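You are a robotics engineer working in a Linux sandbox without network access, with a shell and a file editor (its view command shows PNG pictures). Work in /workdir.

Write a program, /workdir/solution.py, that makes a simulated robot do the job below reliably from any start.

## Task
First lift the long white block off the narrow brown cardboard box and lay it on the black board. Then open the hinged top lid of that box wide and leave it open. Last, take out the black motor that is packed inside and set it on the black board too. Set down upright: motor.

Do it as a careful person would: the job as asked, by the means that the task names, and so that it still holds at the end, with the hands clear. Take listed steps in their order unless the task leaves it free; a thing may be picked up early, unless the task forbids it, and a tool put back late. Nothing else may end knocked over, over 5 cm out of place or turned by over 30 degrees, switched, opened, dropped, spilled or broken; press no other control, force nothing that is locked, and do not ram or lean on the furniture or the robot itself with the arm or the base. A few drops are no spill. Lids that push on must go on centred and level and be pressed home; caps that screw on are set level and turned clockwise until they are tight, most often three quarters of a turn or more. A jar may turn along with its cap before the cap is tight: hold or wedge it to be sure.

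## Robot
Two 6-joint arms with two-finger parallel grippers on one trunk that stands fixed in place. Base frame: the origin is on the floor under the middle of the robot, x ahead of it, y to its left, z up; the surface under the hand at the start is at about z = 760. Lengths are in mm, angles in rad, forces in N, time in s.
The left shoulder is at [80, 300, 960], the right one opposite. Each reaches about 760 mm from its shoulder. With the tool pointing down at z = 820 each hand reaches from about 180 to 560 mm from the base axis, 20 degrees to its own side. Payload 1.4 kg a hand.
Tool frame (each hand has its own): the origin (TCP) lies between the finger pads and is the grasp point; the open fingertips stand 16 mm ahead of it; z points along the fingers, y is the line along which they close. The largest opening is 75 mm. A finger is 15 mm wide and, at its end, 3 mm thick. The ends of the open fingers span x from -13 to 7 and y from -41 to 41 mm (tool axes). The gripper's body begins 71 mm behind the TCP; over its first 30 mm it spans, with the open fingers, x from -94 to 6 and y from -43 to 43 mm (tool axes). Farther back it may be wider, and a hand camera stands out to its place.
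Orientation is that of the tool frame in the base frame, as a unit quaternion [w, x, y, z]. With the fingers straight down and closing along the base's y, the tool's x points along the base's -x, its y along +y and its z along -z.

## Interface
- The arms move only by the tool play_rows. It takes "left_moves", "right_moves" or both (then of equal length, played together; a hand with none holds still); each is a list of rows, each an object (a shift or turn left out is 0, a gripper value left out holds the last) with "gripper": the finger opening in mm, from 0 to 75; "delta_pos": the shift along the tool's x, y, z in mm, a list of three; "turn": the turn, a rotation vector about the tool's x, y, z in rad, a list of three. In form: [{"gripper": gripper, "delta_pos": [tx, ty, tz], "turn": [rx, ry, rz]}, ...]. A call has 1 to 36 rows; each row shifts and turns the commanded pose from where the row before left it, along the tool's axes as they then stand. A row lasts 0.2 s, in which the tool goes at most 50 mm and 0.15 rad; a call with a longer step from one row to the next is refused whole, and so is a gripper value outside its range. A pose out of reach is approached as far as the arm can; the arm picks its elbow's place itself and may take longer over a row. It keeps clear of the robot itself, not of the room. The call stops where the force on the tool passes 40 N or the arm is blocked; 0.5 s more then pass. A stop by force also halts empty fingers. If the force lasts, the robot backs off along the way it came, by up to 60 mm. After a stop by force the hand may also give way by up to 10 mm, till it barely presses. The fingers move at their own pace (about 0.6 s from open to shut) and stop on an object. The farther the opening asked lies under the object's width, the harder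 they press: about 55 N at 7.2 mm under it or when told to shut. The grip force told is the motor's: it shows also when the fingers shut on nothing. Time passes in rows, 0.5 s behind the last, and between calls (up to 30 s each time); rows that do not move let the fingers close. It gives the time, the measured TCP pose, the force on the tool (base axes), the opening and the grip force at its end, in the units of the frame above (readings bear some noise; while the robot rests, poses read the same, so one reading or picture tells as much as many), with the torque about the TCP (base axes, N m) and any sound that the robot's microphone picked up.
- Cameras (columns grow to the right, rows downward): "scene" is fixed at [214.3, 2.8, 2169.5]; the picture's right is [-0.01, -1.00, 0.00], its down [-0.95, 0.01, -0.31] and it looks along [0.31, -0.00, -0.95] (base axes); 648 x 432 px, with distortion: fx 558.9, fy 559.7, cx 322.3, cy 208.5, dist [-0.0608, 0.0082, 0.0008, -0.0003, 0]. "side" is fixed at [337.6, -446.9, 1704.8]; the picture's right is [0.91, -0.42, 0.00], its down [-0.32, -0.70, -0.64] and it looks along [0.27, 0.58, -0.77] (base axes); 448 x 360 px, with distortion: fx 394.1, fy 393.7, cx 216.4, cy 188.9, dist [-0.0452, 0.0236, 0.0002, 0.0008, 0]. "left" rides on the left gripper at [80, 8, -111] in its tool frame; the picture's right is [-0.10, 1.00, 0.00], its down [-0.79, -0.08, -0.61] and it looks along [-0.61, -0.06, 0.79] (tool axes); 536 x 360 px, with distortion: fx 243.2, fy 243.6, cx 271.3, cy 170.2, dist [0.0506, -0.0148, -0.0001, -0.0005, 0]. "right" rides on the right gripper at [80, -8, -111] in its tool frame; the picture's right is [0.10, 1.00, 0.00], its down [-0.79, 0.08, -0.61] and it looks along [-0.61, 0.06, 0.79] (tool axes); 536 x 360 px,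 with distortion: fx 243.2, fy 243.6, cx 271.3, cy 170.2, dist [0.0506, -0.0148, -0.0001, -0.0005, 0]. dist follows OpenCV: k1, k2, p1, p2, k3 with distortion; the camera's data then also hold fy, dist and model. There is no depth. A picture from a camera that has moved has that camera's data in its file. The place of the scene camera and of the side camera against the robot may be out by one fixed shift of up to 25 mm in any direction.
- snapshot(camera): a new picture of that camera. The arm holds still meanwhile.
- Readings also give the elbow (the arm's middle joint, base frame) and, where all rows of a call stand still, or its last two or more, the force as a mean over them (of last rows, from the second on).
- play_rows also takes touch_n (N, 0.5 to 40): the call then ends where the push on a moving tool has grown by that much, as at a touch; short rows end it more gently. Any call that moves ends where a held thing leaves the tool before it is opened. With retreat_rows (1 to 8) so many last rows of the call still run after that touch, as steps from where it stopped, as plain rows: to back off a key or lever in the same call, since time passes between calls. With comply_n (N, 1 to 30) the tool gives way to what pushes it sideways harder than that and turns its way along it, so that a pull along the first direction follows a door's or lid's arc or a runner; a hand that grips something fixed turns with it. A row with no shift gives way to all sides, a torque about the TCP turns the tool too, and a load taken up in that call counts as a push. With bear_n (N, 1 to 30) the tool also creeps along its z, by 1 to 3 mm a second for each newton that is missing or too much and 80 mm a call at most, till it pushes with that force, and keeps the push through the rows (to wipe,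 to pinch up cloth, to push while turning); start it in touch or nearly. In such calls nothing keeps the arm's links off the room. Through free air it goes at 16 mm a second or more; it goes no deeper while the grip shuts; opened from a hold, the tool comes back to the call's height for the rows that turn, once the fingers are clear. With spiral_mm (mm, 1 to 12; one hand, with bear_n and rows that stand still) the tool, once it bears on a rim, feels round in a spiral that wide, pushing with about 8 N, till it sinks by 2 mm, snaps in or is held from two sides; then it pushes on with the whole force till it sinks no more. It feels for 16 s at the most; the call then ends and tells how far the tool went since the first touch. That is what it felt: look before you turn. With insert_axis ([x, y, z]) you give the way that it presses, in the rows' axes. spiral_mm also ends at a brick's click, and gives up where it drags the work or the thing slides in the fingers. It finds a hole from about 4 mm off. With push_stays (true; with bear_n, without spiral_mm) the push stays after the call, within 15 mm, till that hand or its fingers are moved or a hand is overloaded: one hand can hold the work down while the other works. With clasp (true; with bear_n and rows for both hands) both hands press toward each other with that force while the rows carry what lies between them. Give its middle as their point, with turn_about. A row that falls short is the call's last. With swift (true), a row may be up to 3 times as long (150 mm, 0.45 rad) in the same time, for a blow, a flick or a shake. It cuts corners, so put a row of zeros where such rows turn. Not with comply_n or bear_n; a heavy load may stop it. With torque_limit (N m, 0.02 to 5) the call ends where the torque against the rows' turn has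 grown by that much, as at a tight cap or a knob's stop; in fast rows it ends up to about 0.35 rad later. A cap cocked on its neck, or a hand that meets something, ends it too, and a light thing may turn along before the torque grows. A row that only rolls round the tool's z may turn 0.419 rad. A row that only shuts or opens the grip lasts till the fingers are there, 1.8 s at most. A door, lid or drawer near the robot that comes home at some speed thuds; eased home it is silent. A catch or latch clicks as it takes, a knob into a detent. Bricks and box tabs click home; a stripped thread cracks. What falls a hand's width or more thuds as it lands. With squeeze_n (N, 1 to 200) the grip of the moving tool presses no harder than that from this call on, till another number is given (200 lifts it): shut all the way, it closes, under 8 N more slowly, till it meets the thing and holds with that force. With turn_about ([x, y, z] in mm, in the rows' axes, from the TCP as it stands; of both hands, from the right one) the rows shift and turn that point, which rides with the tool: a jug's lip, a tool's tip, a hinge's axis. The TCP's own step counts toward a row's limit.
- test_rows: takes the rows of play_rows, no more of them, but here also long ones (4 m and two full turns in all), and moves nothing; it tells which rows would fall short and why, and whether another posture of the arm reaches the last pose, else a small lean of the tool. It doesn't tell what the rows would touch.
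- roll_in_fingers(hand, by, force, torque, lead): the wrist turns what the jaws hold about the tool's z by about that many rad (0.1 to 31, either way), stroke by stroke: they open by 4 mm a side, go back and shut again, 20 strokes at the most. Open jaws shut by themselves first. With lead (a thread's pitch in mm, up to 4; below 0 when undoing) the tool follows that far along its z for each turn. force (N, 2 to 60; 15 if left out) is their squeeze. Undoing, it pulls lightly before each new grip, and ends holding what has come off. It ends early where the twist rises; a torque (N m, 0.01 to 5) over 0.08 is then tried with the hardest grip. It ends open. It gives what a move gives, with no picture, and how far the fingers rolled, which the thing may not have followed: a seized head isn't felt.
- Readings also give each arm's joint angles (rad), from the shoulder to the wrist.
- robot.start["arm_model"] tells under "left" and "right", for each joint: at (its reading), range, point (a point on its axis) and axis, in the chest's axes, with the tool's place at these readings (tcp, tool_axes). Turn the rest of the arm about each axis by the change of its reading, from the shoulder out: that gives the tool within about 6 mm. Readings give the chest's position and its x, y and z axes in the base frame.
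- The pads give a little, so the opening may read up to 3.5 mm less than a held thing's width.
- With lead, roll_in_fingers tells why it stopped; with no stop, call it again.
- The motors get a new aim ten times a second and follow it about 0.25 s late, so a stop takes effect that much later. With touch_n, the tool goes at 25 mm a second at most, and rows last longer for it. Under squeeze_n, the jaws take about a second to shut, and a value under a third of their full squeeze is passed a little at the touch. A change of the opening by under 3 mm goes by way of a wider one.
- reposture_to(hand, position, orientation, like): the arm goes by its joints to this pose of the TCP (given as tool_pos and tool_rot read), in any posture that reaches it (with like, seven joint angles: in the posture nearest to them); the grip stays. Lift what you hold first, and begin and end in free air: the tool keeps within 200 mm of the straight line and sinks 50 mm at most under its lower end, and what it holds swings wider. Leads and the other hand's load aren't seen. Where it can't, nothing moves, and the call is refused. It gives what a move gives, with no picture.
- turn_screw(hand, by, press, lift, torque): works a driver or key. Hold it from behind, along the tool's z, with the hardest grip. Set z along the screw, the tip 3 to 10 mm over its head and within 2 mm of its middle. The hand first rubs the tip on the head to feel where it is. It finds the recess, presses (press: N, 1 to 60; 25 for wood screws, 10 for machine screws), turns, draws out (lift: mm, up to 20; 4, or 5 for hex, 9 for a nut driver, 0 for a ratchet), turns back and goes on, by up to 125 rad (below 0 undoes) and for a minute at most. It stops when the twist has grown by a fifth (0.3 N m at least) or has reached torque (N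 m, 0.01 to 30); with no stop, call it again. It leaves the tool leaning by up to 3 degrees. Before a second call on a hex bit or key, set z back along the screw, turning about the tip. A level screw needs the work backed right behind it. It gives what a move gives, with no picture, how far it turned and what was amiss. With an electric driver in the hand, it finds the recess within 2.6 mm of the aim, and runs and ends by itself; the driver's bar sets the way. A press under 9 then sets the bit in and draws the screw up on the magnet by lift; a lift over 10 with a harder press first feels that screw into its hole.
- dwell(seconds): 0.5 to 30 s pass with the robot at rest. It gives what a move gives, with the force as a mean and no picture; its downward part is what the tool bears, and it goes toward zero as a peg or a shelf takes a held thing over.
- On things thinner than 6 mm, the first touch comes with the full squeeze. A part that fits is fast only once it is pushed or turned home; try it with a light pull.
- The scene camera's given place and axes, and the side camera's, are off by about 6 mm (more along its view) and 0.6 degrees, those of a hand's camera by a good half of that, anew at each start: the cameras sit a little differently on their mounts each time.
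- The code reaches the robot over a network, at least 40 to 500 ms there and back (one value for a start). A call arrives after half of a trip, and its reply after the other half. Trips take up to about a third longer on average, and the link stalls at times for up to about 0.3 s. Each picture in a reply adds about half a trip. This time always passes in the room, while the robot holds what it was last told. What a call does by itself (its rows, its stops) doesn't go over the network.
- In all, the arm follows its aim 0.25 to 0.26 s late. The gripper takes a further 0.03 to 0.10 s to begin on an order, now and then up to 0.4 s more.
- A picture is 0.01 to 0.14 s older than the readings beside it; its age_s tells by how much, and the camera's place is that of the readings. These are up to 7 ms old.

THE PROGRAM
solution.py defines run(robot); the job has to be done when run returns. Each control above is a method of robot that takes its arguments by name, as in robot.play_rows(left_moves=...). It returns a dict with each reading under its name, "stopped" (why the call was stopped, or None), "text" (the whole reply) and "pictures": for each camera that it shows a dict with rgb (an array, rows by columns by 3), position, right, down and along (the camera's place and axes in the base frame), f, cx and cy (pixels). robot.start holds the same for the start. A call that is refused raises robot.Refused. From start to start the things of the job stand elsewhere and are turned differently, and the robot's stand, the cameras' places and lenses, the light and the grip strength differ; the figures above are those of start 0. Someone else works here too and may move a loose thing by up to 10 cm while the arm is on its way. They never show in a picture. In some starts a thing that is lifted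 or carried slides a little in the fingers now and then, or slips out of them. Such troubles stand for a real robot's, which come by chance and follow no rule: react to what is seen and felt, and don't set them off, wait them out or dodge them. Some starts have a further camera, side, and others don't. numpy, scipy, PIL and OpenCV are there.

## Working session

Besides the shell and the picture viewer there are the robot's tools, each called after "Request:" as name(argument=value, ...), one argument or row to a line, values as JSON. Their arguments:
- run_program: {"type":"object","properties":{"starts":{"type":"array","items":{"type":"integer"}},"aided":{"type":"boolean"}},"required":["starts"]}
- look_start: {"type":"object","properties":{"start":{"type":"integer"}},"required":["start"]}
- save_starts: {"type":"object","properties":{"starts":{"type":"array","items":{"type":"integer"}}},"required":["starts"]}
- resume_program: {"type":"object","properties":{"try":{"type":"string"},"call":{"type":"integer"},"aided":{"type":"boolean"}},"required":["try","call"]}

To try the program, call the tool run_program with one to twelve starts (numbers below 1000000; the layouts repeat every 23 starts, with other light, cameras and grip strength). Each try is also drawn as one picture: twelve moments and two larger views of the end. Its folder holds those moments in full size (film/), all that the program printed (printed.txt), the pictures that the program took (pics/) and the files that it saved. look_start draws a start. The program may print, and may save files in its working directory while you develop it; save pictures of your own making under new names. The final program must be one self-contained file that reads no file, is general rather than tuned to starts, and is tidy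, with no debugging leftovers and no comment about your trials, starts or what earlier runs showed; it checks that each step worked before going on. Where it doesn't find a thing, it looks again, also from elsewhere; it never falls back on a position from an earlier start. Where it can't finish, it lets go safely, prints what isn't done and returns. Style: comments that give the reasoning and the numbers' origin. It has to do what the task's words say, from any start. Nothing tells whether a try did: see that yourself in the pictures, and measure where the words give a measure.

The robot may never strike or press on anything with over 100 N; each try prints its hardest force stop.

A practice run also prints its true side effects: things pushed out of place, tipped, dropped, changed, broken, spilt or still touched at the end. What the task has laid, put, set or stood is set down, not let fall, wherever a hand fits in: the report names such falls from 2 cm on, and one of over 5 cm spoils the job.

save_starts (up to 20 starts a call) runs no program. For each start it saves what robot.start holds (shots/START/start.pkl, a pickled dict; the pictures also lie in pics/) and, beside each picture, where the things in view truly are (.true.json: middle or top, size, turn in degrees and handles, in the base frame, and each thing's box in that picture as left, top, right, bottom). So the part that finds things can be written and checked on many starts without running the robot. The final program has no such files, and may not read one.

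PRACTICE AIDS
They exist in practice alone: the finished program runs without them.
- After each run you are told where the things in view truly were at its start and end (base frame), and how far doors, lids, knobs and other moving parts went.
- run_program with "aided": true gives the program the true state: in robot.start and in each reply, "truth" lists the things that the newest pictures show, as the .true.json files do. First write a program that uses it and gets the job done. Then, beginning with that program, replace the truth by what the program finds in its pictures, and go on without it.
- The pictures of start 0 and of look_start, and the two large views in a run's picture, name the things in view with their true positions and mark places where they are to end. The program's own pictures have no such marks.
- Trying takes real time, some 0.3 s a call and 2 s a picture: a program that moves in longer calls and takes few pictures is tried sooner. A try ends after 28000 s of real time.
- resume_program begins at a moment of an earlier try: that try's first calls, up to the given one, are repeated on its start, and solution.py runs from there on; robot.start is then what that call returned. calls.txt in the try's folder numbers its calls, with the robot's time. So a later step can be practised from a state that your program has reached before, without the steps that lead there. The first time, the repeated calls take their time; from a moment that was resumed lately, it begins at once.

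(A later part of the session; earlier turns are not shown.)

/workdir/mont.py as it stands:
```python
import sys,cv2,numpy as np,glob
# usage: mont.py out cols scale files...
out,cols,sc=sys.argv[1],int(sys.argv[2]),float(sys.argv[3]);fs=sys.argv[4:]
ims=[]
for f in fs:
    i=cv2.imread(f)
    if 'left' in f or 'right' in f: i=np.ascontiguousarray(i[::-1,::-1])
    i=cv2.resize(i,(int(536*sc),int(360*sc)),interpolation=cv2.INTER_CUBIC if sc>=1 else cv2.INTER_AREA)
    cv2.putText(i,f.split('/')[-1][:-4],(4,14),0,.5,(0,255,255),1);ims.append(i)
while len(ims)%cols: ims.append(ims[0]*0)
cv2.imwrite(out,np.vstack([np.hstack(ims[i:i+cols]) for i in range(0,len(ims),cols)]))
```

```bash
cd /workdir && sed -n 341,800p p3_job.py
```

```text
            miss = arm.tip - over - at(pose, hold)
            if np.hypot(*miss[:2]) < 2.5 and abs(miss[2]) < 6:
                break
        # The last stretch goes straight down.
        if not arm.move(at(pose, hold) + 9 * UP, axes, 8):
            return False
        arm.creep(pose[2] + hold[2])
        arm.grip(0, thing.squeeze)
        # Between flat pads the thing falls into line with them, whatever the skew and the roll.
        self.held, self.lean = thing, arm.lean
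        self.hold = np.array([-np.hypot(*hold[:2]), 0, max(arm.tip[2] - pose[2], 0)])
        if thing.outline is MOTOR_SIDE and self.holds():
            self.stand_up()
        return self.holds()

    def stand_up(self):
        """Lift the lying motor until it hangs from the end of its shaft, then hold it fast."""
        arm, top = self.arm, self.arm.tip + 70 * UP
        for _ in range(2):
            arm.move(self.drawn_in(top, arm.axes), pace=6)
        self.held, self.hold = STANDING_MOTOR, np.array([-4, 0, MOTOR[2] + SHAFT - 8])
        arm.grip(0)

    def holds(self):
        return self.held.widths[0] < self.arm.opening < self.held.widths[1]

    # ------------------------------------------------------------------------ setting down

    def held_pose(self):
        return np.r_[self.arm.tip - turn('z', self.arm.heading) @ self.hold, self.arm.heading]

    def hand_at(self, pose):
        """Tip and axes of the hand when what it holds is at this pose."""
        return at(pose, self.hold), attitude(pose[3], self.lean)

    def room(self, places, heading):
        """How much room the held thing and the hand have at these places on the board."""
        # 60 mm take in the fingers, which open beside the block, and the motor's corners.
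        size = max(self.held.size[0], 60), 60
        local = within(self.board, places[:, None] + grid(size, 12) @ turn('z', heading).T)
        room = (np.divide(BOARD[:2], 2) - np.abs(local[..., :2])).min((1, 2))
        if len(self.taken):
            apart = cKDTree(self.taken[:, :2]).query(local[..., :2], distance_upper_bound=80)[0]
            room = np.minimum(room, apart.min(1) + 10)
        # Hand and camera keep to the board's side of the box, so they can come straight down.
        tip, axes = self.hand_at(np.r_[0, 0, 0, heading])
        away = self.board_side() * turn('z', self.box[3])[:, 1]
        nearest = ((tip + np.vstack(hand_points(self.held.ready)) @ axes.T) @ away).min()
        return np.minimum(room, (places - self.box[:3]) @ away + nearest - BOX[1] / 2)

    def choose_spot(self):
        """A pose on the board with room all round, and near the box, to keep the carry short."""
        places = at(self.board, grid(BOARD, 12) + BOARD[2] * UP)
        spots = []
        for swing in (-40, -20, 0, 20):
            room = self.room(places, self.box[3] + swing)
            score = np.minimum(room, 40) - 0.05 * np.linalg.norm(places - self.box[:3], axis=1)
            spots += [(s - 0.05 * abs(swing), np.r_[place, self.box[3] + swing])
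                      for s, place in zip(score[room > 10], places[room > 10])]
        farthest = np.inf
        for _, spot in sorted(spots, key=lambda entry: -entry[0]):
            tip, axes = self.hand_at(spot)
            distance = np.hypot(*(tip - self.arm.shoulder)[:2])
            if distance < farthest:
                if self.arm.reaches(tip + 45 * UP, axes):
                    return spot
                farthest = distance - 5
        raise Unfinished(f'there is no room for the {self.held.name} on the board')

    def carry(self, tip, axes, pace=20):
        """Go there with what is held, or as near as the arm reaches. False if it slipped out."""
        if self.arm.move(self.drawn_in(tip, axes), axes, pace):
            return self.holds()
        self.arm.grip(0, self.held.squeeze)
        if self.holds():
            raise Unfinished(f'the arm was stopped while it carried the {self.held.name}')
        return False

    def lift_clear(self, spot):
        """Lift the thing; from anywhere but beside the box, go on over its rim to the board."""
        tip, axes = self.arm.tip, self.arm.axes
        local = within(self.box, tip)
        beside = local[1] * self.board_side() > BOX[1] / 2
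        high = self.box[2] + 25 + (BOARD[2] if beside else BOX[2])
        if self.in_box(tip):
            tip = at(self.box, local * [1, 0, 1])
        # The arm sags by some 25 mm under the motor; the next move makes up for that.
        for _ in range(3):
            if self.held_pose()[2] < high - 8:
                if not self.carry(np.r_[tip[:2], high + self.hold[2]], axes, 12):
                    return False
        if beside:
            return True
        across = [within(self.box, self.held_pose()[:3])[0], within(self.box, spot[:3])[1], 0]
        return self.carry(*self.hand_at(np.r_[at(self.box, across)[:2], high, spot[3]]), 45)

    def put(self):
        """Carry what is held to the board and set it down. False if it slipped out."""
        spot = self.choose_spot()
        if not self.lift_clear(spot):
            return False
        for _ in range(6):
            view = self.arm.view()
            view.hide(at(self.held_pose(), corners(self.held.size)), 14)
            self.see_board(view)
            if self.room(spot[None, :3], spot[3])[0] < 5:
                spot = self.choose_spot()
            miss = self.held_pose()[:3] - spot[:3]
            if np.hypot(*miss[:2]) < 8 and miss[2] < 45:
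                break
            if not self.carry(*self.hand_at(spot + [0, 0, 30, 0])):
                return False
        if not (self.carry(*self.hand_at(spot + [0, 0, 12, 0]), 8) and self.touch_down(spot[2])):
            return False
        pose = self.held_pose()
        self.placed[self.held.name] = self.held, np.r_[pose[:2], spot[2], pose[3]]
        self.let_go(max(self.held.ready, 30))
        return True

    def touch_down(self, level):
        """Lower until the hand no longer follows. False if the thing slipped out.

        The joints' friction hides a light touch from the force reading. But the arm is soft, about
        0.7 N/mm, so 3 mm steps press gently, and two of them without effect mean that it stands.
        Well above the expected level, where a sticking joint is the likelier cause, it takes four.
        """
        arm = self.arm
        heights = [arm.tip[2]]
        while self.holds():
            arm.move(arm.tip - 3 * UP)
            heights.append(arm.tip[2])
            steps = 2 if self.held_pose()[2] < level + 7 else 4
            if len(heights) > steps and heights[-1 - steps] - heights[-1] < 0.7 * steps:
                return self.holds()
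        return False

    def let_go(self, opening):
        arm = self.arm
        arm.grip(min(opening, WIDE))
        self.held = None
        if arm.tip[2] < OVER_ALL - 35:
            arm.move(self.drawn_in(arm.tip + 35 * UP, arm.axes), pace=12)

    def rests_on_board(self, name):
        """Whether a thing that was set down is seen wholly on the board, the motor standing."""
        found = name in self.placed and self.look_round(name, [self.placed.pop(name)[1][:3]])
        if found and found[0].outline is not MOTOR_SIDE:
            if self.on_board(at(found[1], corners(found[0].size))):
                self.placed[name] = found
        return name in self.placed

    def transfer(self, name):
        """Whatever slips out of the fingers is looked for, taken up again and properly set down."""
        for _ in range(7):
            if self.rests_on_board(name):
                return
            found = self.look_at_box(name) or self.look_round(name)
            if not found:
                raise Unfinished(f'the {name} was not found')
            if not (self.pick(*found) and self.put()):
                self.let_go(max(self.arm.opening, found[0].ready))
        raise Unfinished(f'the {name} could not be set on the board')

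    # ------------------------------------------------------------------------ the lid

    def gape(self, view):
        """How far the lid is open, up to AJAR: the dark mouth ends at the flap's lower edge.

        Under 5 degrees the flap is still behind the front wall and the lid counts as shut.
        """
        for angle in range(7, AJAR):
            points = [on_lid(angle, LID_LENGTH, side, FLAP) for side in (-24, -12, 0, 12, 24)]
            if sample(view.rgb[..., 1], view.pixel(at(self.box, points))).min() > 115:
                return angle if angle > 7 else 0
        return AJAR

    def lid_angle(self):
        """A lid that leans back is told by its two sides, whose spacing depends on the angle."""
        view = self.view_of_box()
        image, shares = card(view.rgb)[1], {}
        for angle in range(100, 155, 5):
            sides = Outline(card, [Edge(on_lid(angle, 40, s * BOX[1] / 2),
                                        on_lid(angle, LID_LENGTH, s * BOX[1] / 2), (0, s, 0), 30)
                                   for s in (1, -1)])
            pixels, normals, _ = project(view, sides, np.r_[self.box, 0, 0])
            gaps, contrast = find_edges(image, pixels, normals, sides.slit, 4)
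            seen = view.shows(pixels).reshape(2, -1).all(0)
            clear = (contrast > 9).reshape(2, -1).all(0)
            agree = np.exp(-gaps.reshape(2, -1).sum(0) ** 2 / 2) * clear
            shares[angle] = agree[seen].sum() / max(seen.sum(), 8)
        best = max(shares, key=shares.get)
        gape = self.gape(view)
        return best if shares[best] > 0.4 and gape > 12 else gape

    def pinch_lid(self, depth):
        """Take the lid by its two side edges, with the tips depth mm under its top."""
        arm = self.arm
        goal = on_lid(self.lid, PINCH) + (CARD / 2 - depth) * UP
        arm.move(at(self.box, goal + 28 * UP), attitude(self.box[3], 22))
        self.see_box(arm.view())
        for _ in range(3):
            # The open fingers pass the box by only 2 mm a side, so they are centred above it.
            for _ in range(6):
                arm.move(at(self.box, goal + 8 * UP), attitude(self.box[3], 22), 6)
                if not self.see_box(arm.view()):
                    return False
                miss = within(self.box, arm.tip) - goal
                if abs(miss[0]) < 5 and abs(miss[1]) < 1.2 and miss[2] > depth + 1:
                    break
            arm.creep(self.box[2] + goal[2])
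            self.see_box(arm.view())
            if -2 < within(self.box, arm.tip)[2] - goal[2] < 1:
                break
        # So light a grip carries the lid, but slides over the walls rather than lift the box.
        arm.grip(0, 2.5)
        return abs(arm.opening - BOX[1]) < 5

    def raise_lid(self, depth):
        """The lid has no lip, so it is pinched and swung up until fingers fit under it.

        Returns by how much the next pinch should go deeper, should this one have failed.
        """
        arm, deeper = self.arm, 1
        if self.pinch_lid(depth):
            axes, first = attitude(self.box[3], 22), self.lid
            for angle in (first + 12, AJAR):
                arm.move(at(self.box, on_lid(angle, PINCH)), axes, 8)
                if arm.opening < BOX[1] - 5:
                    break
                if not self.gape(arm.view()):
                    # The fingers have the walls too and are lifting the box: put it back.
                    arm.move(at(self.box, on_lid(first, PINCH)), axes, 5)
                    deeper = -0.7
                    break
        arm.grip(WIDE)
        arm.move(arm.tip + turn('z', self.box[3]) @ [-45, 0, 30], pace=15)
        return deeper

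    def push_lid(self):
        """Swing the lid over from below with the shut fingers, held nearly level.

        The hand is rolled a quarter turn. That puts the fingers' slim side under the lid's flap
        and takes the camera, which would hang below them, away from the rim.
        """
        arm, box, mouth = self.arm, self.box, np.array([-BOX[0] / 2, 0, BOX[2]])
        # So near the shoulder and so low, the wrist doesn't bend up much further.
        axes = attitude(box[3], 65) @ turn('z', -90)
        arm.grip(0)
        for height in (90, 45):
            arm.move(at(box, mouth + [-45, 0, height]), axes)
        # Turning the hand so far changes the readings' error by up to 20 mm and 5 degrees. What
        # counts is where the mouth now seems to be. From the side the board hides the box's foot.
        fit = locate(self.below_lid(arm.view()), OPEN_BOX, box, (35, 35, 35, 8, 7), True)
        if fit.share() > 0.5:
            box = box + np.r_[at(fit.pose, mouth) - at(box, mouth), 0]
        arm.move(at(box, mouth + [-25, 0, 28]), axes, 15)
        # The tips keep 45 mm from the lid's end, or more where that is needed to stay in reach.
        # They end 10 degrees short of its stop, where a push would shift the box instead.
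        for angle in (12, 30, 45, 60, 75, 90, 105, 120, 130, 140):
            radius = np.interp(angle, (90, 140), (LID_LENGTH - 45, 125))
            axes = attitude(box[3], np.interp(angle, (12, 75), (65, 80))) @ turn('z', -90)
            while radius > 95 and not arm.reaches(at(box, on_lid(angle, radius)), axes):
                radius -= 5
            if not arm.move(self.drawn_in(at(box, on_lid(angle, radius)), axes), axes, 15):
                break
        # The first of these moves also takes off whatever strain the push has left in the arm.
        arm.move(arm.tip + turn('z', box[3]) @ [-50, 0, 40])
        arm.move(at(box, [-60, 0, BOX[2] + 140]), attitude(box[3], 45), 40, WIDE)

    def open_lid(self):
        depth = CARD + 0.3
        for _ in range(8):
            self.lid = self.lid_angle()
            if self.lid >= LID_WIDE:
                return
            if self.lid < AJAR - 5:
                depth = np.clip(depth + self.raise_lid(depth), 1, 4.5)
            else:
                self.push_lid()
            self.lid = AJAR     # until it is seen: the box's fit for this holds at any angle
        raise Unfinished('the lid could not be opened wide')


def run(robot):
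    job = Job(robot)
    steps = [('the block on the board', lambda: job.transfer('block')),
             ('the lid wide open', job.open_lid),
             ('the motor upright on the board', lambda: job.transfer('motor'))]
    done = set()
    try:
        job.survey()
        # Each step first looks whether it is done. Coming round again to the first two shows
        # whether they still hold at the end.
        for name, step in steps + steps[:2]:
            done.discard(name)
            step()
            done.add(name)
    except (Unfinished, robot.Refused) as reason:
        print(f'Not done: {", ".join(name for name, _ in steps if name not in done)} ({reason}).')
    try:
        job.withdraw()
    except (Unfinished, robot.Refused) as reason:
        print(f'The hand could not be taken away ({reason}).')
```

```bash
cd /workdir && cat dbg.py summ.py; ls runs | tail -15; ls runs/027_start54 | head -30; cat runs/027_start54/log.txt | cut -c1-220 | tail -70
```

```text
# ===== development only =====
import pickle,sys,traceback
np.set_printoptions(precision=1,suppress=True,linewidth=220)
_log=open('log.txt','w');_n=[0];_cur={}
def L(*a): print(*a,file=_log,flush=True)
def _tr(r):
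    out=[]
    for t in r.get('truth',[]):
        n=t['name']
        if n=='cardboard box lid': out.append(f"lid {t['now']}")
        if n=='cardboard box': out.append(f"box {t['centre']} {t['yaw']} {t['tilt']}")
        if n=='black board': out.append(f"board {t['centre'][:2]} {t['yaw']}")
        if 'motor' in n: out.append(f"motor {t['centre']} {t.get('yaw')} {t.get('tilt')}")
        if n=='white block': out.append(f"block {t['centre']} top {t.get('top_z')}")
    return ' | '.join(out).replace('.0','').replace(', ',',')
_play=Arm.play
def play(s,rows,**o):
    r=_play(s,rows,**o);a=s.axes
    L('   t%.0f'%s.reading['time'],sys._getframe(1).f_code.co_name.replace('<genexpr>','mv'),len(rows),'tip',s.tip,'aim',_cur.get('aim'),'lean %.0f'%np.degrees(np.arccos(-a[2,2])),'bend %.0f'%np.degrees(s.reading['left_joint angles'][3]-.244),'F',np.round(s.reading['left_ft_force']).astype(int),'op',s.opening,s.reading['stopped'] or '',s.reading['text'][s.reading['text'].find('sound'):][:80] if 'sound' in s.reading['text'] else '')
    _cur['aim']=None
    return r
Arm.play=play
_move=Arm.move
def move(s,tip,*a,**k): _cur['aim']=tip;return _move(s,tip,*a,**k)
Arm.move=move
_view=Arm.view
def view(s):
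    rob=s.robot;got={}
    class P:
        def snapshot(_,**k): got['r']=rob.snapshot(**k);return got['r']
    s.robot=P();v=_view(s);s.robot=rob;_n[0]+=1;v.n=_n[0]
    pickle.dump(dict(picture=got['r']['pictures']['left'],place=v.place,axes=v.axes,pivot=v.pivot,clear=v.clear,truth=got['r'].get('truth'),tip=s.tip,tool=s.axes,box=_cur['job'].box,board=_cur['job'].board),open('view%03d.pkl'%v.n,'wb'))
    L('  view',v.n,_tr(got['r']));return v
Arm.view=view
_locate=locate
def locate(view,outline,pose,spread,wide=False):
    f=_locate(view,outline,pose,spread,wide);name=[k for k,v in globals().items() if v is outline]
    L('     fit',name[:1],'W' if wide else '',f.pose,f.tilt,'%.2f'%f.share(),f.seen.sum())
    if not hasattr(view,'n'): _n[0]+=1;view.n=_n[0]
    if not hasattr(view,'im'): view.im=np.ascontiguousarray(np.abs(view.rgb[:,:,::-1]).astype(np.uint8))
    for q,a,g in zip(project(view,outline,np.r_[f.pose,f.tilt])[0],f.seen,f.found):
        if a: cv2.circle(view.im,tuple(np.int32(q*16)),14,(0,200,0) if g else (0,0,255),-1,cv2.LINE_AA,4)
    cv2.imwrite('ov%03d%s.jpg'%(view.n,'_left' if view.im.shape[1]==536 else ''),view.im)
    return f
def _wrap(name):
    fn=getattr(Job,name)
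    def w(s,*a,**k):
        _cur['job']=s
        L('>',name,*[x.name if isinstance(x,Thing) else x for x in a if isinstance(x,(Thing,int,float,str))])
        try: r=fn(s,*a,**k)
        except Exception as e:
            L('< EXC',name,repr(e));raise
        if name=='plan_grip': ax=r[1];L('< plan_grip',r[0],'head %.0f lean %.0f roll %.0f'%tuple(np.degrees([np.arctan2(-ax[0,1],ax[1,1]),np.arctan2(-ax[2,0],-ax[2,2]),np.arcsin(ax[2,1])])),r[2])
        elif isinstance(r,tuple): L('<',name,r[1],r[0].size)
        elif not isinstance(r,View): L('<',name,r)
        return r
    setattr(Job,name,w)
for _m in 'survey calibrate align_with_box look_at_box look_round plan_grip pick put choose_spot touch_down rests_on_board gape lid_angle pinch_lid raise_lid push_lid open_lid transfer withdraw stand_up'.split():
    if hasattr(Job,_m): _wrap(_m)
_grip=Arm.grip
def grip(s,opening,squeeze=200):
    j=_cur.get('job')
    if squeeze<5: L('PINCH at',within(j.box,s.tip)-[0,0,115])
    _grip(s,opening,squeeze)
Arm.grip=grip
import sys,glob,re
for d in sorted(sum([glob.glob('runs/'+a+'*') for a in sys.argv[1:]],[])):
    t=open(d+'/log.txt').read().split('\n');out=[]
    for l in t:
        m=re.match(r'< (pick|put|look_at_box|look_round|stand_up|rests_on_board|lid_angle|pinch_lid|touch_down|EXC) ?(.*)',l)
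        if m: out.append(m[1].replace('look_','')[:5]+':'+('ok' if m[2].startswith('[') else m[2][:60].replace('True','T')))
    print(d[5:],' '.join(out))
026_start3
026_start4
027_start52
027_start53
027_start54
027_start55
027_start56
027_start57
027_start58
027_start59
027_start60
027_start61
027_start62
027_start63
sol_v1.py
calls.txt
film
film.png
log.txt
ov001.jpg
ov002_left.jpg
ov003_left.jpg
ov004_left.jpg
ov005_left.jpg
ov006_left.jpg
ov007_left.jpg
ov008_left.jpg
ov009_left.jpg
ov010_left.jpg
ov011_left.jpg
ov012_left.jpg
ov013_left.jpg
ov014_left.jpg
ov015_left.jpg
ov016_left.jpg
ov017_left.jpg
ov018_left.jpg
ov019_left.jpg
ov022_left.jpg
ov023_left.jpg
ov024_left.jpg
ov025_left.jpg
ov026_left.jpg
ov027_left.jpg
ov028_left.jpg
< look_at_box None
> look_round motor
   t144 mv 4 tip [462.   43.4 936.4] aim [458.1  43.  933.7] lean 15 bend 31 F [-6  4 -3] op 74.7  
  view 34 
     fit ['BOARD_TOP']  [ 532.1 -127.9  761.8   81.9] [0.3 0.4] 1.00 47
     fit ['MOTOR_TOP'] W [448.2 -62.4 776.4  86. ] [-0. -0.] 1.00 40
     fit ['MOTOR_SIDE'] W [453.9 -67.6 771.5  -3.9] [0.1 0.1] 0.38 40
     fit ['MOTOR_TOP'] W [ 576.4 -331.6  775.4  -71.9] [-0.1 -0. ] 0.95 40
     fit ['MOTOR_SIDE'] W [ 561.8 -344.4  775.7   20.7] [-0. -0.] 0.33 40
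     fit ['MOTOR_TOP'] W [732.5   9.1 774.9  31.8] [-0.   0.1] 0.60 40
     fit ['MOTOR_SIDE'] W [734.7  14.7 775.8 -75.2] [ 0. -0.] 0.65 40
     fit ['MOTOR_TOP'] W [731.2 -19.8 775.1 -31.3] [0.  0.1] 0.68 40
     fit ['MOTOR_SIDE'] W [734.4 -52.9 776.6  74.3] [-0. -0.] 0.57 40
     fit ['MOTOR_TOP'] W [730.8 -19.5 775.3  57.4] [0.  0.1] 0.68 40
     fit ['MOTOR_SIDE'] W [734.1 -52.8 776.7  74.3] [-0. -0.] 0.57 40
     fit ['MOTOR_TOP'] W [734.9 264.9 758.6  69.8] [-0. -0.] 0.55 29
     fit ['MOTOR_SIDE'] W [737.8 267.4 758.5 -92.7] [-0. -0.] 0.65 20
< look_round [448.2 -62.4 776.4 -94. ] (42, 42, 67)
> pick motor
> plan_grip motor
< plan_grip [ 0.3 -4.  50.5] head 0 lean 23 roll 0 14.0
   t149 mv 3 tip [406.1 -65.8 933. ] aim [408.2 -62.5 933. ] lean 22 bend 28 F [-7  8 -3] op 13.7  
   t150 mv 1 tip [430.5 -60.5 907.3] aim [432.2 -62.5 906.7] lean 23 bend 28 F [-8  9 -3] op 13.7  
  view 35 
     fit ['MOTOR_TOP']  [446.8 -61.2 775.8 -94.4] [0. 0.] 1.00 40
   t152 mv 5 tip [445.  -62.  851.1] aim [442.8 -61.2 850.8] lean 23 bend 38 F [ 1 -2  1] op 13.7  
  view 36 
     fit ['MOTOR_TOP']  [446.7 -63.  775.8 -93.7] [-0. -0.] 0.07 40
< pick False
   t153 grip 1 tip [445.  -61.9 850.9] aim None lean 23 bend 38 F [-1 -1  2] op 13.7  
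   t154 mv 3 tip [445.8 -62.3 884.5] aim [445.  -61.9 885.9] lean 24 bend 29 F [-8  6 -2] op 13.7  
> rests_on_board motor
< rests_on_board False
> look_at_box motor
   t155 mv 3 tip [410.8 -60.5 920. ] aim [409.8 -62.3 933. ] lean 22 bend 30 F [-4  6 -3] op 13.7  
   t157 mv 7 tip [ 470.4  162.9 1003. ] aim [473.6 161.2 993.7] lean 17 bend 37 F [-10   4  -6] op 75.2  
  view 37 
     fit ['OPEN_BOX']  [588.7 162.6 758.5   0.5] [-0.   0.4] 0.99 89
     fit ['MOTOR_TOP'] W [669.9 211.  761.2 -33.6] [-0.  0.] 0.30 40
     fit ['MOTOR_SIDE'] W [660.9 220.1 761.3  55.8] [-0.  0.] 0.50 40
   t159 mv 3 tip [527.7 161.4 920.2] aim [530.7 162.6 918.5] lean 16 bend 30 F [-15   5  -5] op 75.2  
  view 38 
     fit ['OPEN_BOX']  [587.8 162.  758.1   0.5] [ 0.1 -0.3] 0.99 71
     fit ['MOTOR_TOP'] W [547.9 157.7 761.1   0.5] [-0. -0.] 0.25 40
     fit ['MOTOR_SIDE'] W [547.8 161.7 761.1   0. ] [0. 0.] 0.00 30
< look_at_box None
> look_round motor
   t162 mv 4 tip [458.7  42.1 930.9] aim [457.4  42.8 933.1] lean 14 bend 29 F [-6  5 -4] op 75.2  
  view 39 
     fit ['BOARD_TOP']  [ 530.7 -129.3  761.8   81.9] [0.2 0.1] 1.00 49
     fit ['MOTOR_TOP'] W [ 575.2 -333.4  775.6   18. ] [-0.2 -0. ] 0.93 40
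     fit ['MOTOR_SIDE'] W [ 561.7 -348.8  774.8   19.8] [-0. -0.] 0.33 40
     fit ['MOTOR_TOP'] W [733.4   5.9 775.   38.1] [-0.  0.] 0.62 40
     fit ['MOTOR_SIDE'] W [733.8  12.6 775.6 -65.7] [-0. -0.] 0.55 40
     fit ['MOTOR_TOP'] W [730.8 -26.3 775.7  39.1] [0. 0.] 0.75 40
     fit ['MOTOR_SIDE'] W [733.  -56.1 776.3  69.2] [-0.  -0.1] 0.57 40
     fit ['MOTOR_TOP'] W [730.4 -25.5 775.8 -52.7] [ 0. -0.] 0.72 40
     fit ['MOTOR_SIDE'] W [738.8  13.7 773.3 -89.1] [0.  0.1] 0.62 40
     fit ['MOTOR_TOP'] W [736.5 262.9 758.5 -18.4] [-0. -0.] 0.62 26
     fit ['MOTOR_SIDE'] W [738.1 266.4 757.6 -84.6] [-0.  0.] 0.60 20
< look_round [ 575.2 -333.4  775.6   18. ] (42, 42, 67)
> pick motor
> plan_grip motor
< EXC plan_grip Unfinished('the motor lies where the hand cannot take it')
< EXC pick Unfinished('the motor lies where the hand cannot take it')
< EXC transfer Unfinished('the motor lies where the hand cannot take it')
> withdraw
   t172 grip 1 tip [459.1  42.7 931.1] aim None lean 14 bend 29 F [-2  0 -1] op 75.2  
   t174 mv 7 tip [363.1 300.5 948.1] aim [359.8 300.1 949.2] lean 10 bend 84 F [6 0 2] op 75.2  
< withdraw None
```

```bash
cd /workdir && grep -n "^> transfer motor" runs/027_start54/log.txt; awk '/^> transfer motor/{f=1} f' runs/027_start54/log.txt | cut -c1-200 | head -75; python3 mont.py v/a.png 3 1 runs/027_start54/ov034_left.jpg runs/027_start54/ov035_left.jpg runs/027_start54/ov036_left.jpg runs/027_start54/ov039_left.jpg runs/027_start54/ov001.jpg
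```

```text
177:> transfer motor
> transfer motor
> rests_on_board motor
< rests_on_board False
> look_at_box motor
   t108 mv 1 tip [475.8 161.5 994. ] aim [475.1 162.2 993.2] lean 16 bend 31 F [-2  0  0] op 75.0  
  view 25 
     fit ['OPEN_BOX']  [589.7 163.4 758.9   0.8] [ 0.1 -0.1] 1.00 95
     fit ['MOTOR_TOP'] W [590.7 163.5 760.3  91. ] [0. 0.] 1.00 40
     fit ['MOTOR_SIDE'] W [593.7 161.6 760.3 -87.4] [0. 0.] 0.45 40
< look_at_box [590.7 163.5 760.3 -89. ] (42, 42, 67)
> pick motor
> plan_grip motor
< plan_grip [-0.  -4.  50.5] head 1 lean 32 roll 0 14.0
   t111 mv 4 tip [584.5 160.  933.4] aim [586.7 163.5 933. ] lean 31 bend 37 F [-9  2 -3] op 14.2  
   t112 mv 1 tip [589.2 163.9 903.7] aim [586.7 163.5 906.9] lean 32 bend 44 F [ 6 -2  2] op 14.2  
  view 26 
     fit ['OPEN_BOX']  [589.7 163.  758.7   0.8] [-0.  -0.6] 1.00 39
     fit ['MOTOR_TOP']  [591.4 163.  759.3 -89.2] [ 0. -0.] 1.00 30
   t114 mv 6 tip [588.9 164.6 838.9] aim [587.4 163.  834.3] lean 33 bend 59 F [ 6 -1  0] op 14.2  
  view 27 
     fit ['OPEN_BOX']  [590.  161.3 759.5   0.6] [-0.2  0.1] 0.87 38
     fit ['MOTOR_TOP']  [592.  161.4 761.2 -89.1] [ 0. -0.] 0.97 30
   t114 mv 1 tip [586.  163.8 832.9] aim [588.  161.3 836.2] lean 32 bend 58 F [-4  2  0] op 14.2  
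  view 28 
     fit ['OPEN_BOX']  [589.  160.5 758.2   0.5] [0.1 0.2] 0.86 36
     fit ['MOTOR_TOP']  [590.8 160.5 760.  -89.2] [ 0. -0.] 0.96 26
   t115 mv 1 tip [587.8 161.6 835.6] aim [586.8 160.5 835. ] lean 32 bend 58 F [-7  2  0] op 14.2  
  view 29 
     fit ['OPEN_BOX']  [589.  159.8 758.5   0.6] [ 0.1 -0. ] 0.81 37
     fit ['MOTOR_TOP']  [591.  159.6 760.1 -89.3] [ 0. -0.] 0.97 30
   t117 mv 3 tip [588.7 158.7 824.3] aim [587.  159.5 819.6] lean 32 bend 58 F [-3  1  2] op 14.2  
   t118 mv 1 tip [588.7 158.5 822. ] aim [588.7 158.7 821.3] lean 32 bend 58 F [0 1 2] op 14.2  
   t118 mv 1 tip [588.  158.5 818.2] aim [588.7 158.5 819. ] lean 32 bend 59 F [0 1 2] op 14.2  
   t119 mv 1 tip [588.6 158.5 814.7] aim [588.  158.5 815.2] lean 32 bend 59 F [0 0 1] op 14.2  
   t120 mv 1 tip [588.9 158.5 814. ] aim [588.6 158.5 811.8] lean 32 bend 59 F [1 1 2] op 14.1  
   t121 mv 1 tip [588.9 158.5 813.8] aim [588.9 158.5 811.6] lean 32 bend 59 F [-1  1  4] op 14.1  
   t122 mv 1 tip [589.3 158.4 813.5] aim [588.9 158.5 811.6] lean 32 bend 59 F [0 1 4] op 14.1  
   t122 mv 1 tip [590.5 158.8 810.3] aim [589.3 158.4 811.5] lean 33 bend 60 F [0 0 3] op 14.1  
   t123 mv 1 tip [590.5 158.9 810.4] aim [590.5 158.8 812.3] lean 33 bend 60 F [-2  2  2] op 14.1  
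   t124 grip 1 tip [590.6 159.2 810.3] aim None lean 33 bend 60 F [-2  0  3] op 4.3  
< pick True
> put
> choose_spot
< choose_spot [451.1 -62.7 778.3   0.6]
   t127 mv 12 tip [579.3 161.4 911.9] aim [590.6 159.8 946.7] lean 28 bend 36 F [-2  1 -6] op 4.4  
   t129 mv 4 tip [587.5 159.5 941.9] aim [590.6 159.8 946.7] lean 31 bend 33 F [12 -4 -1] op 4.4  
   t131 mv 6 tip [445.6 -61.3 952.3] aim [445.7 -61.3 946.7] lean 34 bend 33 F [-9 11 -9] op 4.4  
  view 30 
     fit ['BOARD_TOP']  [ 534.5 -126.9  760.3   82.3] [0.1 0.4] 1.00 36
   t132 mv 5 tip [452.6 -62.6 863.9] aim [447.1 -62.8 858.5] lean 33 bend 50 F [-5  4 -3] op 4.4  
  view 31 
     fit ['BOARD_TOP']  [ 534.6 -128.   760.3   82.1] [0.1 0.5] 1.00 39
   t134 mv 3 tip [456.9 -68.8 849.6] aim [447.1 -62.8 840.5] lean 35 bend 53 F [ 0 -1  0] op 0.1  
< put False
   t136 grip 1 tip [456.2 -69.4 849.2] aim None lean 35 bend 54 F [0 0 0] op 13.7  
   t137 mv 3 tip [456.  -67.5 875.1] aim [456.2 -69.4 884.2] lean 34 bend 49 F [-3  5 -3] op 13.7  
> rests_on_board motor
< rests_on_board False
> look_at_box motor
   t138 mv 2 tip [456.9 -68.6 939.4] aim [456.  -67.5 933. ] lean 35 bend 34 F [ 4 -5  0] op 13.7  
   t140 mv 6 tip [471.7 159.9 997.3] aim [474.  158.6 993.5] lean 17 bend 35 F [-8  2 -5] op 74.7  
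  view 32 
     fit ['OPEN_BOX']  [588.4 160.4 758.9   0.3] [-0.   0.3] 1.00 95
     fit ['MOTOR_TOP'] W [681.5 199.9 762.  -34.1] [ 0. -0.] 0.28 40
     fit ['MOTOR_SIDE'] W [652.3 225.1 761.6  51.7] [-0.  0.] 0.50 40
   t142 mv 3 tip [516.1 160.5 921.3] aim [518.4 160.3 918.9] lean 15 bend 34 F [-4  1 -1] op 74.7  
  view 33 
     fit ['OPEN_BOX']  [588.6 162.2 758.7   0.5] [-0.  -0.7] 1.00 81
     fit ['MOTOR_TOP'] W [548.7 157.7 761.7   0.4] [-0. -0.] 0.33 30
     fit ['MOTOR_SIDE'] W [548.6 161.8 761.7   0. ] [0. 0.] 0.00 25
< look_at_box None
> look_round motor
   t144 mv 4 tip [462.   43.4 936.4] aim [458.1  43.  933.7] lean 15 bend 31 F [-6  4 -3] op 74.7  
  view 34 
     fit ['BOARD_TOP']  [ 532.1 -127.9  761.8   81.9] [0.3 0.4] 1.00 47
```

View /workdir/v/a.png

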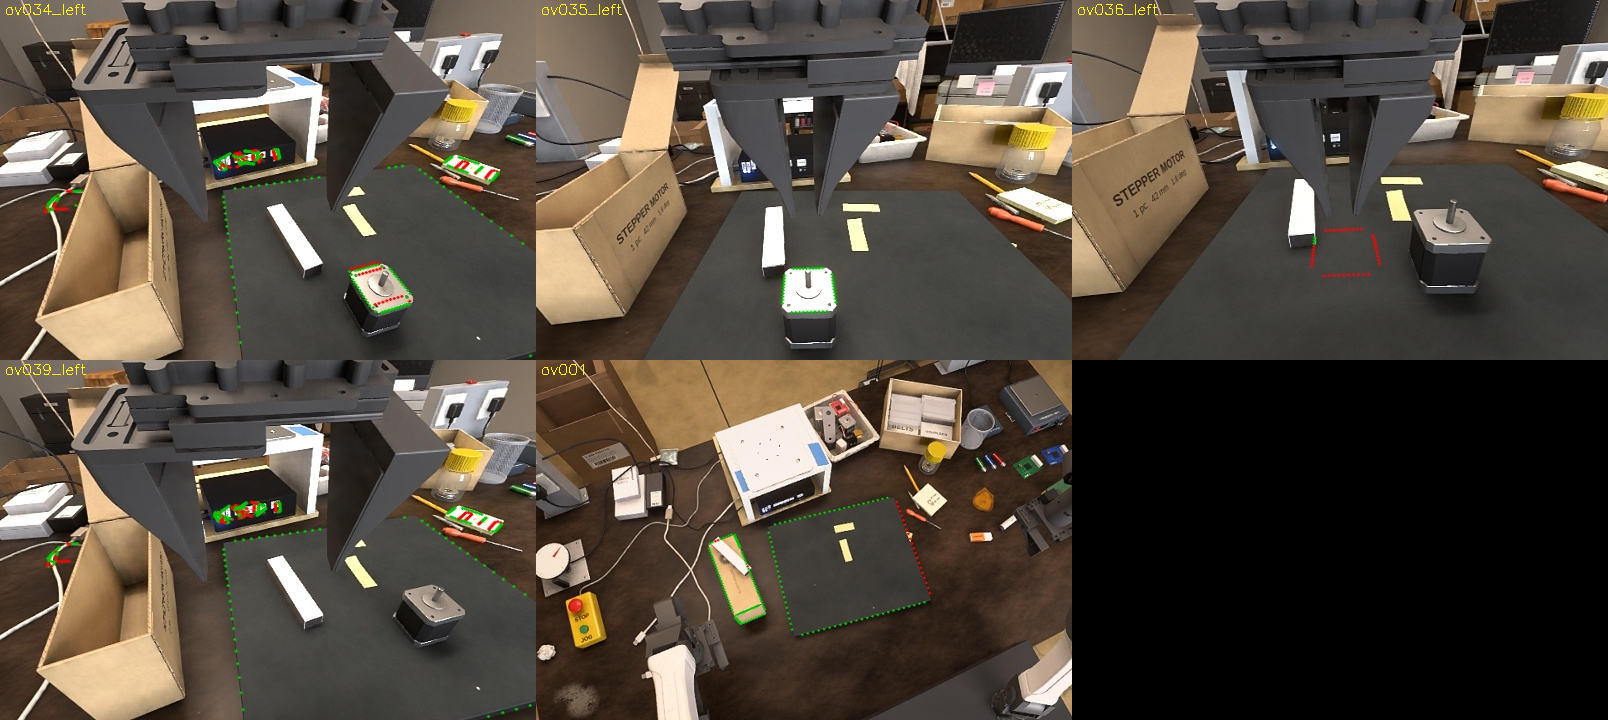

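```bash
cd /workdir && awk '/^> transfer motor/{f=1} f' runs/027_start55/log.txt | cut -c1-200 | sed -n '28,120p'; cat runs/027_start55/printed.txt; ls runs/027_start55/ov*
```

```text
  view 27 
     fit ['OPEN_BOX']  [592.2 159.5 760.8  -0.4] [-0.8 -0.7] 0.94 31
     fit ['MOTOR_TOP']  [591.2 159.9 762.7 -90.4] [0. 0.] 0.97 40
   t116 mv 2 tip [583.5 162.2 814. ] aim [587.2 160.  822.2] lean 21 bend 38 F [ 6 -1  0] op 13.9  
   t117 mv 1 tip [584.2 161.8 814.4] aim [583.5 162.2 812.8] lean 22 bend 38 F [11 -3  0] op 13.9  
   t118 mv 1 tip [584.8 160.8 813.5] aim [584.2 161.8 813.2] lean 22 bend 38 F [14 -3 -1] op 13.9  
   t119 mv 1 tip [584.3 161.8 812.6] aim [584.8 160.8 815.5] lean 22 bend 38 F [ 4 -1  0] op 13.9  
   t120 grip 1 tip [584.2 160.9 812.3] aim None lean 22 bend 38 F [ 7 -2  0] op 4.4  
< pick True
> put
> choose_spot
< choose_spot [540.9  66.1 777.8  -0.4]
   t124 mv 13 tip [529.4 163.1 931.1] aim [536.2 159.5 948.4] lean 19 bend 34 F [ 1  0 -5] op 4.4  
   t125 mv 2 tip [535.1 159.9 950.6] aim [536.2 159.5 948.4] lean 22 bend 32 F [13 -4  1] op 4.4  
   t126 mv 3 tip [498.5  64.1 961.5] aim [498.4  66.1 948.4] lean 23 bend 29 F [ 8 -5  0] op 4.4  
  view 28 
     fit ['BOARD_TOP']  [581.3 -73.6 759.   88.4] [-0.1  0.1] 0.93 27
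   t128 mv 6 tip [536.9  68.4 854.5] aim [536.9  66.1 857.4] lean 21 bend 33 F [-8  4 -4] op 4.4  
  view 29 
     fit ['BOARD_TOP']  [580.4 -73.1 760.1  88.7] [-0.   0.5] 0.95 20
   t129 mv 2 tip [543.3  64.6 843. ] aim [536.9  66.1 839.4] lean 23 bend 37 F [ 2 -1 -1] op 4.4  
> touch_down 777.784113020091
   t130 mv 1 tip [544.5  64.7 843.1] aim [543.3  64.6 840. ] lean 23 bend 37 F [11 -5  1] op 4.4  
   t131 mv 1 tip [545.6  64.5 842.9] aim [544.5  64.7 840.1] lean 23 bend 38 F [ 6 -3  1] op 4.4  
   t132 mv 1 tip [547.3  64.1 842.3] aim [545.6  64.5 839.9] lean 24 bend 38 F [ 6 -3  2] op 4.4  
   t133 mv 1 tip [549.1  63.4 841.7] aim [547.3  64.1 839.3] lean 24 bend 38 F [ 2 -1  2] op 4.4  
< touch_down True
   t134 grip 1 tip [549.3  64.  840.4] aim None lean 24 bend 39 F [ 4 -2  1] op 30.4  
   t135 mv 3 tip [548.1  64.9 866.6] aim [549.3  64.  875.4] lean 24 bend 32 F [ 3 -1 -2] op 30.4  
< put True
> rests_on_board motor
> look_round motor
   t136 mv 3 tip [513.2  63.4 933.5] aim [512.1  64.9 933. ] lean 24 bend 33 F [-5  3 -3] op 30.4  
   t137 mv 3 tip [473.1  74.4 940.8] aim [473.2  73.4 935.8] lean 14 bend 30 F [-6  4 -4] op 74.9  
  view 30 
     fit ['BOARD_TOP']  [581.  -75.8 758.7  87.8] [0.2 0.7] 1.00 62
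     fit ['MOTOR_TOP'] W [558.4  70.4 777.6 -80.4] [-0.  0.] 0.85 27
     fit ['MOTOR_SIDE'] W [554.5  67.  777.7  89.7] [0. 0.] 0.65 20
     fit ['MOTOR_TOP'] W [449.4 -18.8 779.9 -95.2] [-0.1  0. ] 0.35 40
     fit ['MOTOR_SIDE'] W [493.7   7.3 777.9  89.4] [ 0. -0.] 0.33 30
     fit ['MOTOR_TOP'] W [519.8 -49.  778.  -91.3] [-0. -0.] 0.35 40
     fit ['MOTOR_SIDE'] W [493.8   7.2 777.7  89.4] [0. 0.] 0.33 30
     fit ['MOTOR_TOP'] W [558.3  70.4 777.7   9.1] [-0. -0.] 0.81 27
     fit ['MOTOR_SIDE'] W [566.1  46.3 779.6  88.6] [-0. -0.] 0.68 28
     fit ['MOTOR_TOP'] W [602.8 261.9 762.6   8.8] [ 0.1 -0. ] 0.47 40
     fit ['MOTOR_SIDE'] W [612.2 228.3 760.  -80.2] [-0.  0.] 0.65 20
     fit ['MOTOR_TOP'] W [713.2  36.8 779.   62.1] [-0.  -0.1] 0.55 40
     fit ['MOTOR_SIDE'] W [732.   43.  777.5  75.4] [-0. -0.] 0.53 40
     fit ['MOTOR_TOP'] W [713.9  15.8 780.1 -27.7] [-0.1 -0.2] 0.78 40
     fit ['MOTOR_SIDE'] W [732.2  42.9 777.5  75.6] [-0.  0.] 0.50 40
     fit ['MOTOR_TOP'] W [722.7 -24.6 777.7 -38.9] [0. 0.] 0.68 40
     fit ['MOTOR_SIDE'] W [711.1 -86.3 778.2  38.6] [ 0. -0.] 0.55 29
     fit ['MOTOR_TOP'] W [659.2 234.  760.6  14.5] [-0.  0.] 0.60 18
     fit ['MOTOR_SIDE'] W [681.9 240.9 760.1 -71.3] [-0.  0.] 0.70 20
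     fit ['MOTOR_TOP'] W [723.5 -22.6 777.3 -48.1] [0.  0.1] 0.75 40
     fit ['MOTOR_SIDE'] W [725.2  11.3 778.4 -93.3] [-0. -0.] 0.60 40
     fit ['MOTOR_TOP'] W [702.9 288.8 760.8 111.7] [-0. -0.] 0.25 40
     fit ['MOTOR_SIDE'] W [733.2 300.6 760.6 -79.5] [-0. -0.] 0.33 40
     fit ['MOTOR_TOP'] W [740.3 261.2 760.9 -17.3] [-0. -0.] 0.49 39
     fit ['MOTOR_SIDE'] W [701.3 247.8 759.8 -66.1] [-0.  0.] 0.65 20
< look_round [558.4  70.4 777.6 -80.4] (42, 42, 67)
< rests_on_board True
< transfer None
> transfer block
> rests_on_board block
> look_round block
   t145 mv 1 tip [458.9  44.2 943.8] aim [459.7  45.  935.8] lean 15 bend 28 F [-11   8  -4] op 74.9  
  view 31 
     fit ['BOARD_TOP']  [584.7 -74.  759.2  87.8] [0.2 1. ] 0.93 56
     fit ['BLOCK_FLAT'] W [550.5  25.2 775.6  -0.4] [-0.  0.] 1.00 36
     fit ['BLOCK_ON_EDGE'] W [544.9  24.  778.4  -0.6] [0.1 0. ] 0.68 40
     fit ['BLOCK_FLAT'] W [494.  -13.7 777.5  64. ] [ 0. -0.] 0.23 40
     fit ['BLOCK_ON_EDGE'] W [492.6 -12.1 774.5  67.3] [ 0. -0.] 0.24 38
     fit ['BLOCK_FLAT'] W [550.5  25.2 775.6  -0.4] [-0.  0.] 1.00 36
     fit ['BLOCK_ON_EDGE'] W [544.9  24.  778.4  -0.6] [0.1 0. ] 0.68 40
     fit ['BLOCK_FLAT'] W [524.7 -54.7 777.8   0.2] [0. 0.] 0.40 43
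     fit ['BLOCK_ON_EDGE'] W [520.9 -60.3 777.4  -6.1] [-0.  0.] 0.36 42
     fit ['BLOCK_FLAT'] W [669.2 322.3 761.2 -59.4] [ 0. -0.] 0.50 24
     fit ['BLOCK_ON_EDGE'] W [666.8 318.6 761.2 -59.3] [ 0. -0.] 0.55 22
     fit ['BLOCK_FLAT'] W [ 768.9 -175.   776.2  -30.9] [0.  0.1] 0.63 43
     fit ['BLOCK_ON_EDGE'] W [ 751.  -164.9  779.   -32. ] [-0.1 -0.1] 0.95 42
     fit ['BLOCK_FLAT'] W [776.3  67.5 778.2  -4.2] [ 0. -0.] 0.85 19
     fit ['BLOCK_ON_EDGE'] W [765.   64.4 778.1  -4.2] [ 0. -0.] 0.80 20
< look_round [550.5  25.2 775.6  -0.4] (118, 24, 16)
< rests_on_board True
< transfer None
> open_lid
> lid_angle
   t155 mv 4 tip [477.  159.1 984. ] aim [477.2 160.4 995.8] lean 15 bend 33 F [-4  0 -3] op 74.9  
  view 32 
     fit ['OPEN_BOX']  [590.3 158.6 761.4  -0.4] [0.5 1. ] 1.00 95
> gape
< gape 28
runs/027_start55/ov001.jpg
runs/027_start55/ov002_left.jpg
runs/027_start55/ov003_left.jpg
runs/027_start55/ov004_left.jpg
runs/027_start55/ov005_left.jpg
runs/027_start55/ov006_left.jpg
runs/027_start55/ov007_left.jpg
runs/027_start55/ov008_left.jpg
runs/027_start55/ov009_left.jpg
runs/027_start55/ov010_left.jpg
runs/027_start55/ov011_left.jpg
runs/027_start55/ov012_left.jpg
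runs/027_start55/ov013_left.jpg
runs/027_start55/ov014_left.jpg
runs/027_start55/ov015_left.jpg
runs/027_start55/ov016_left.jpg
runs/027_start55/ov017_left.jpg
runs/027_start55/ov020_left.jpg
runs/027_start55/ov021_left.jpg
runs/027_start55/ov022_left.jpg
runs/027_start55/ov023_left.jpg
runs/027_start55/ov024_left.jpg
runs/027_start55/ov025_left.jpg
runs/027_start55/ov026_left.jpg
runs/027_start55/ov027_left.jpg
runs/027_start55/ov028_left.jpg
runs/027_start55/ov029_left.jpg
runs/027_start55/ov030_left.jpg
runs/027_start55/ov031_left.jpg
runs/027_start55/ov032_left.jpg
```

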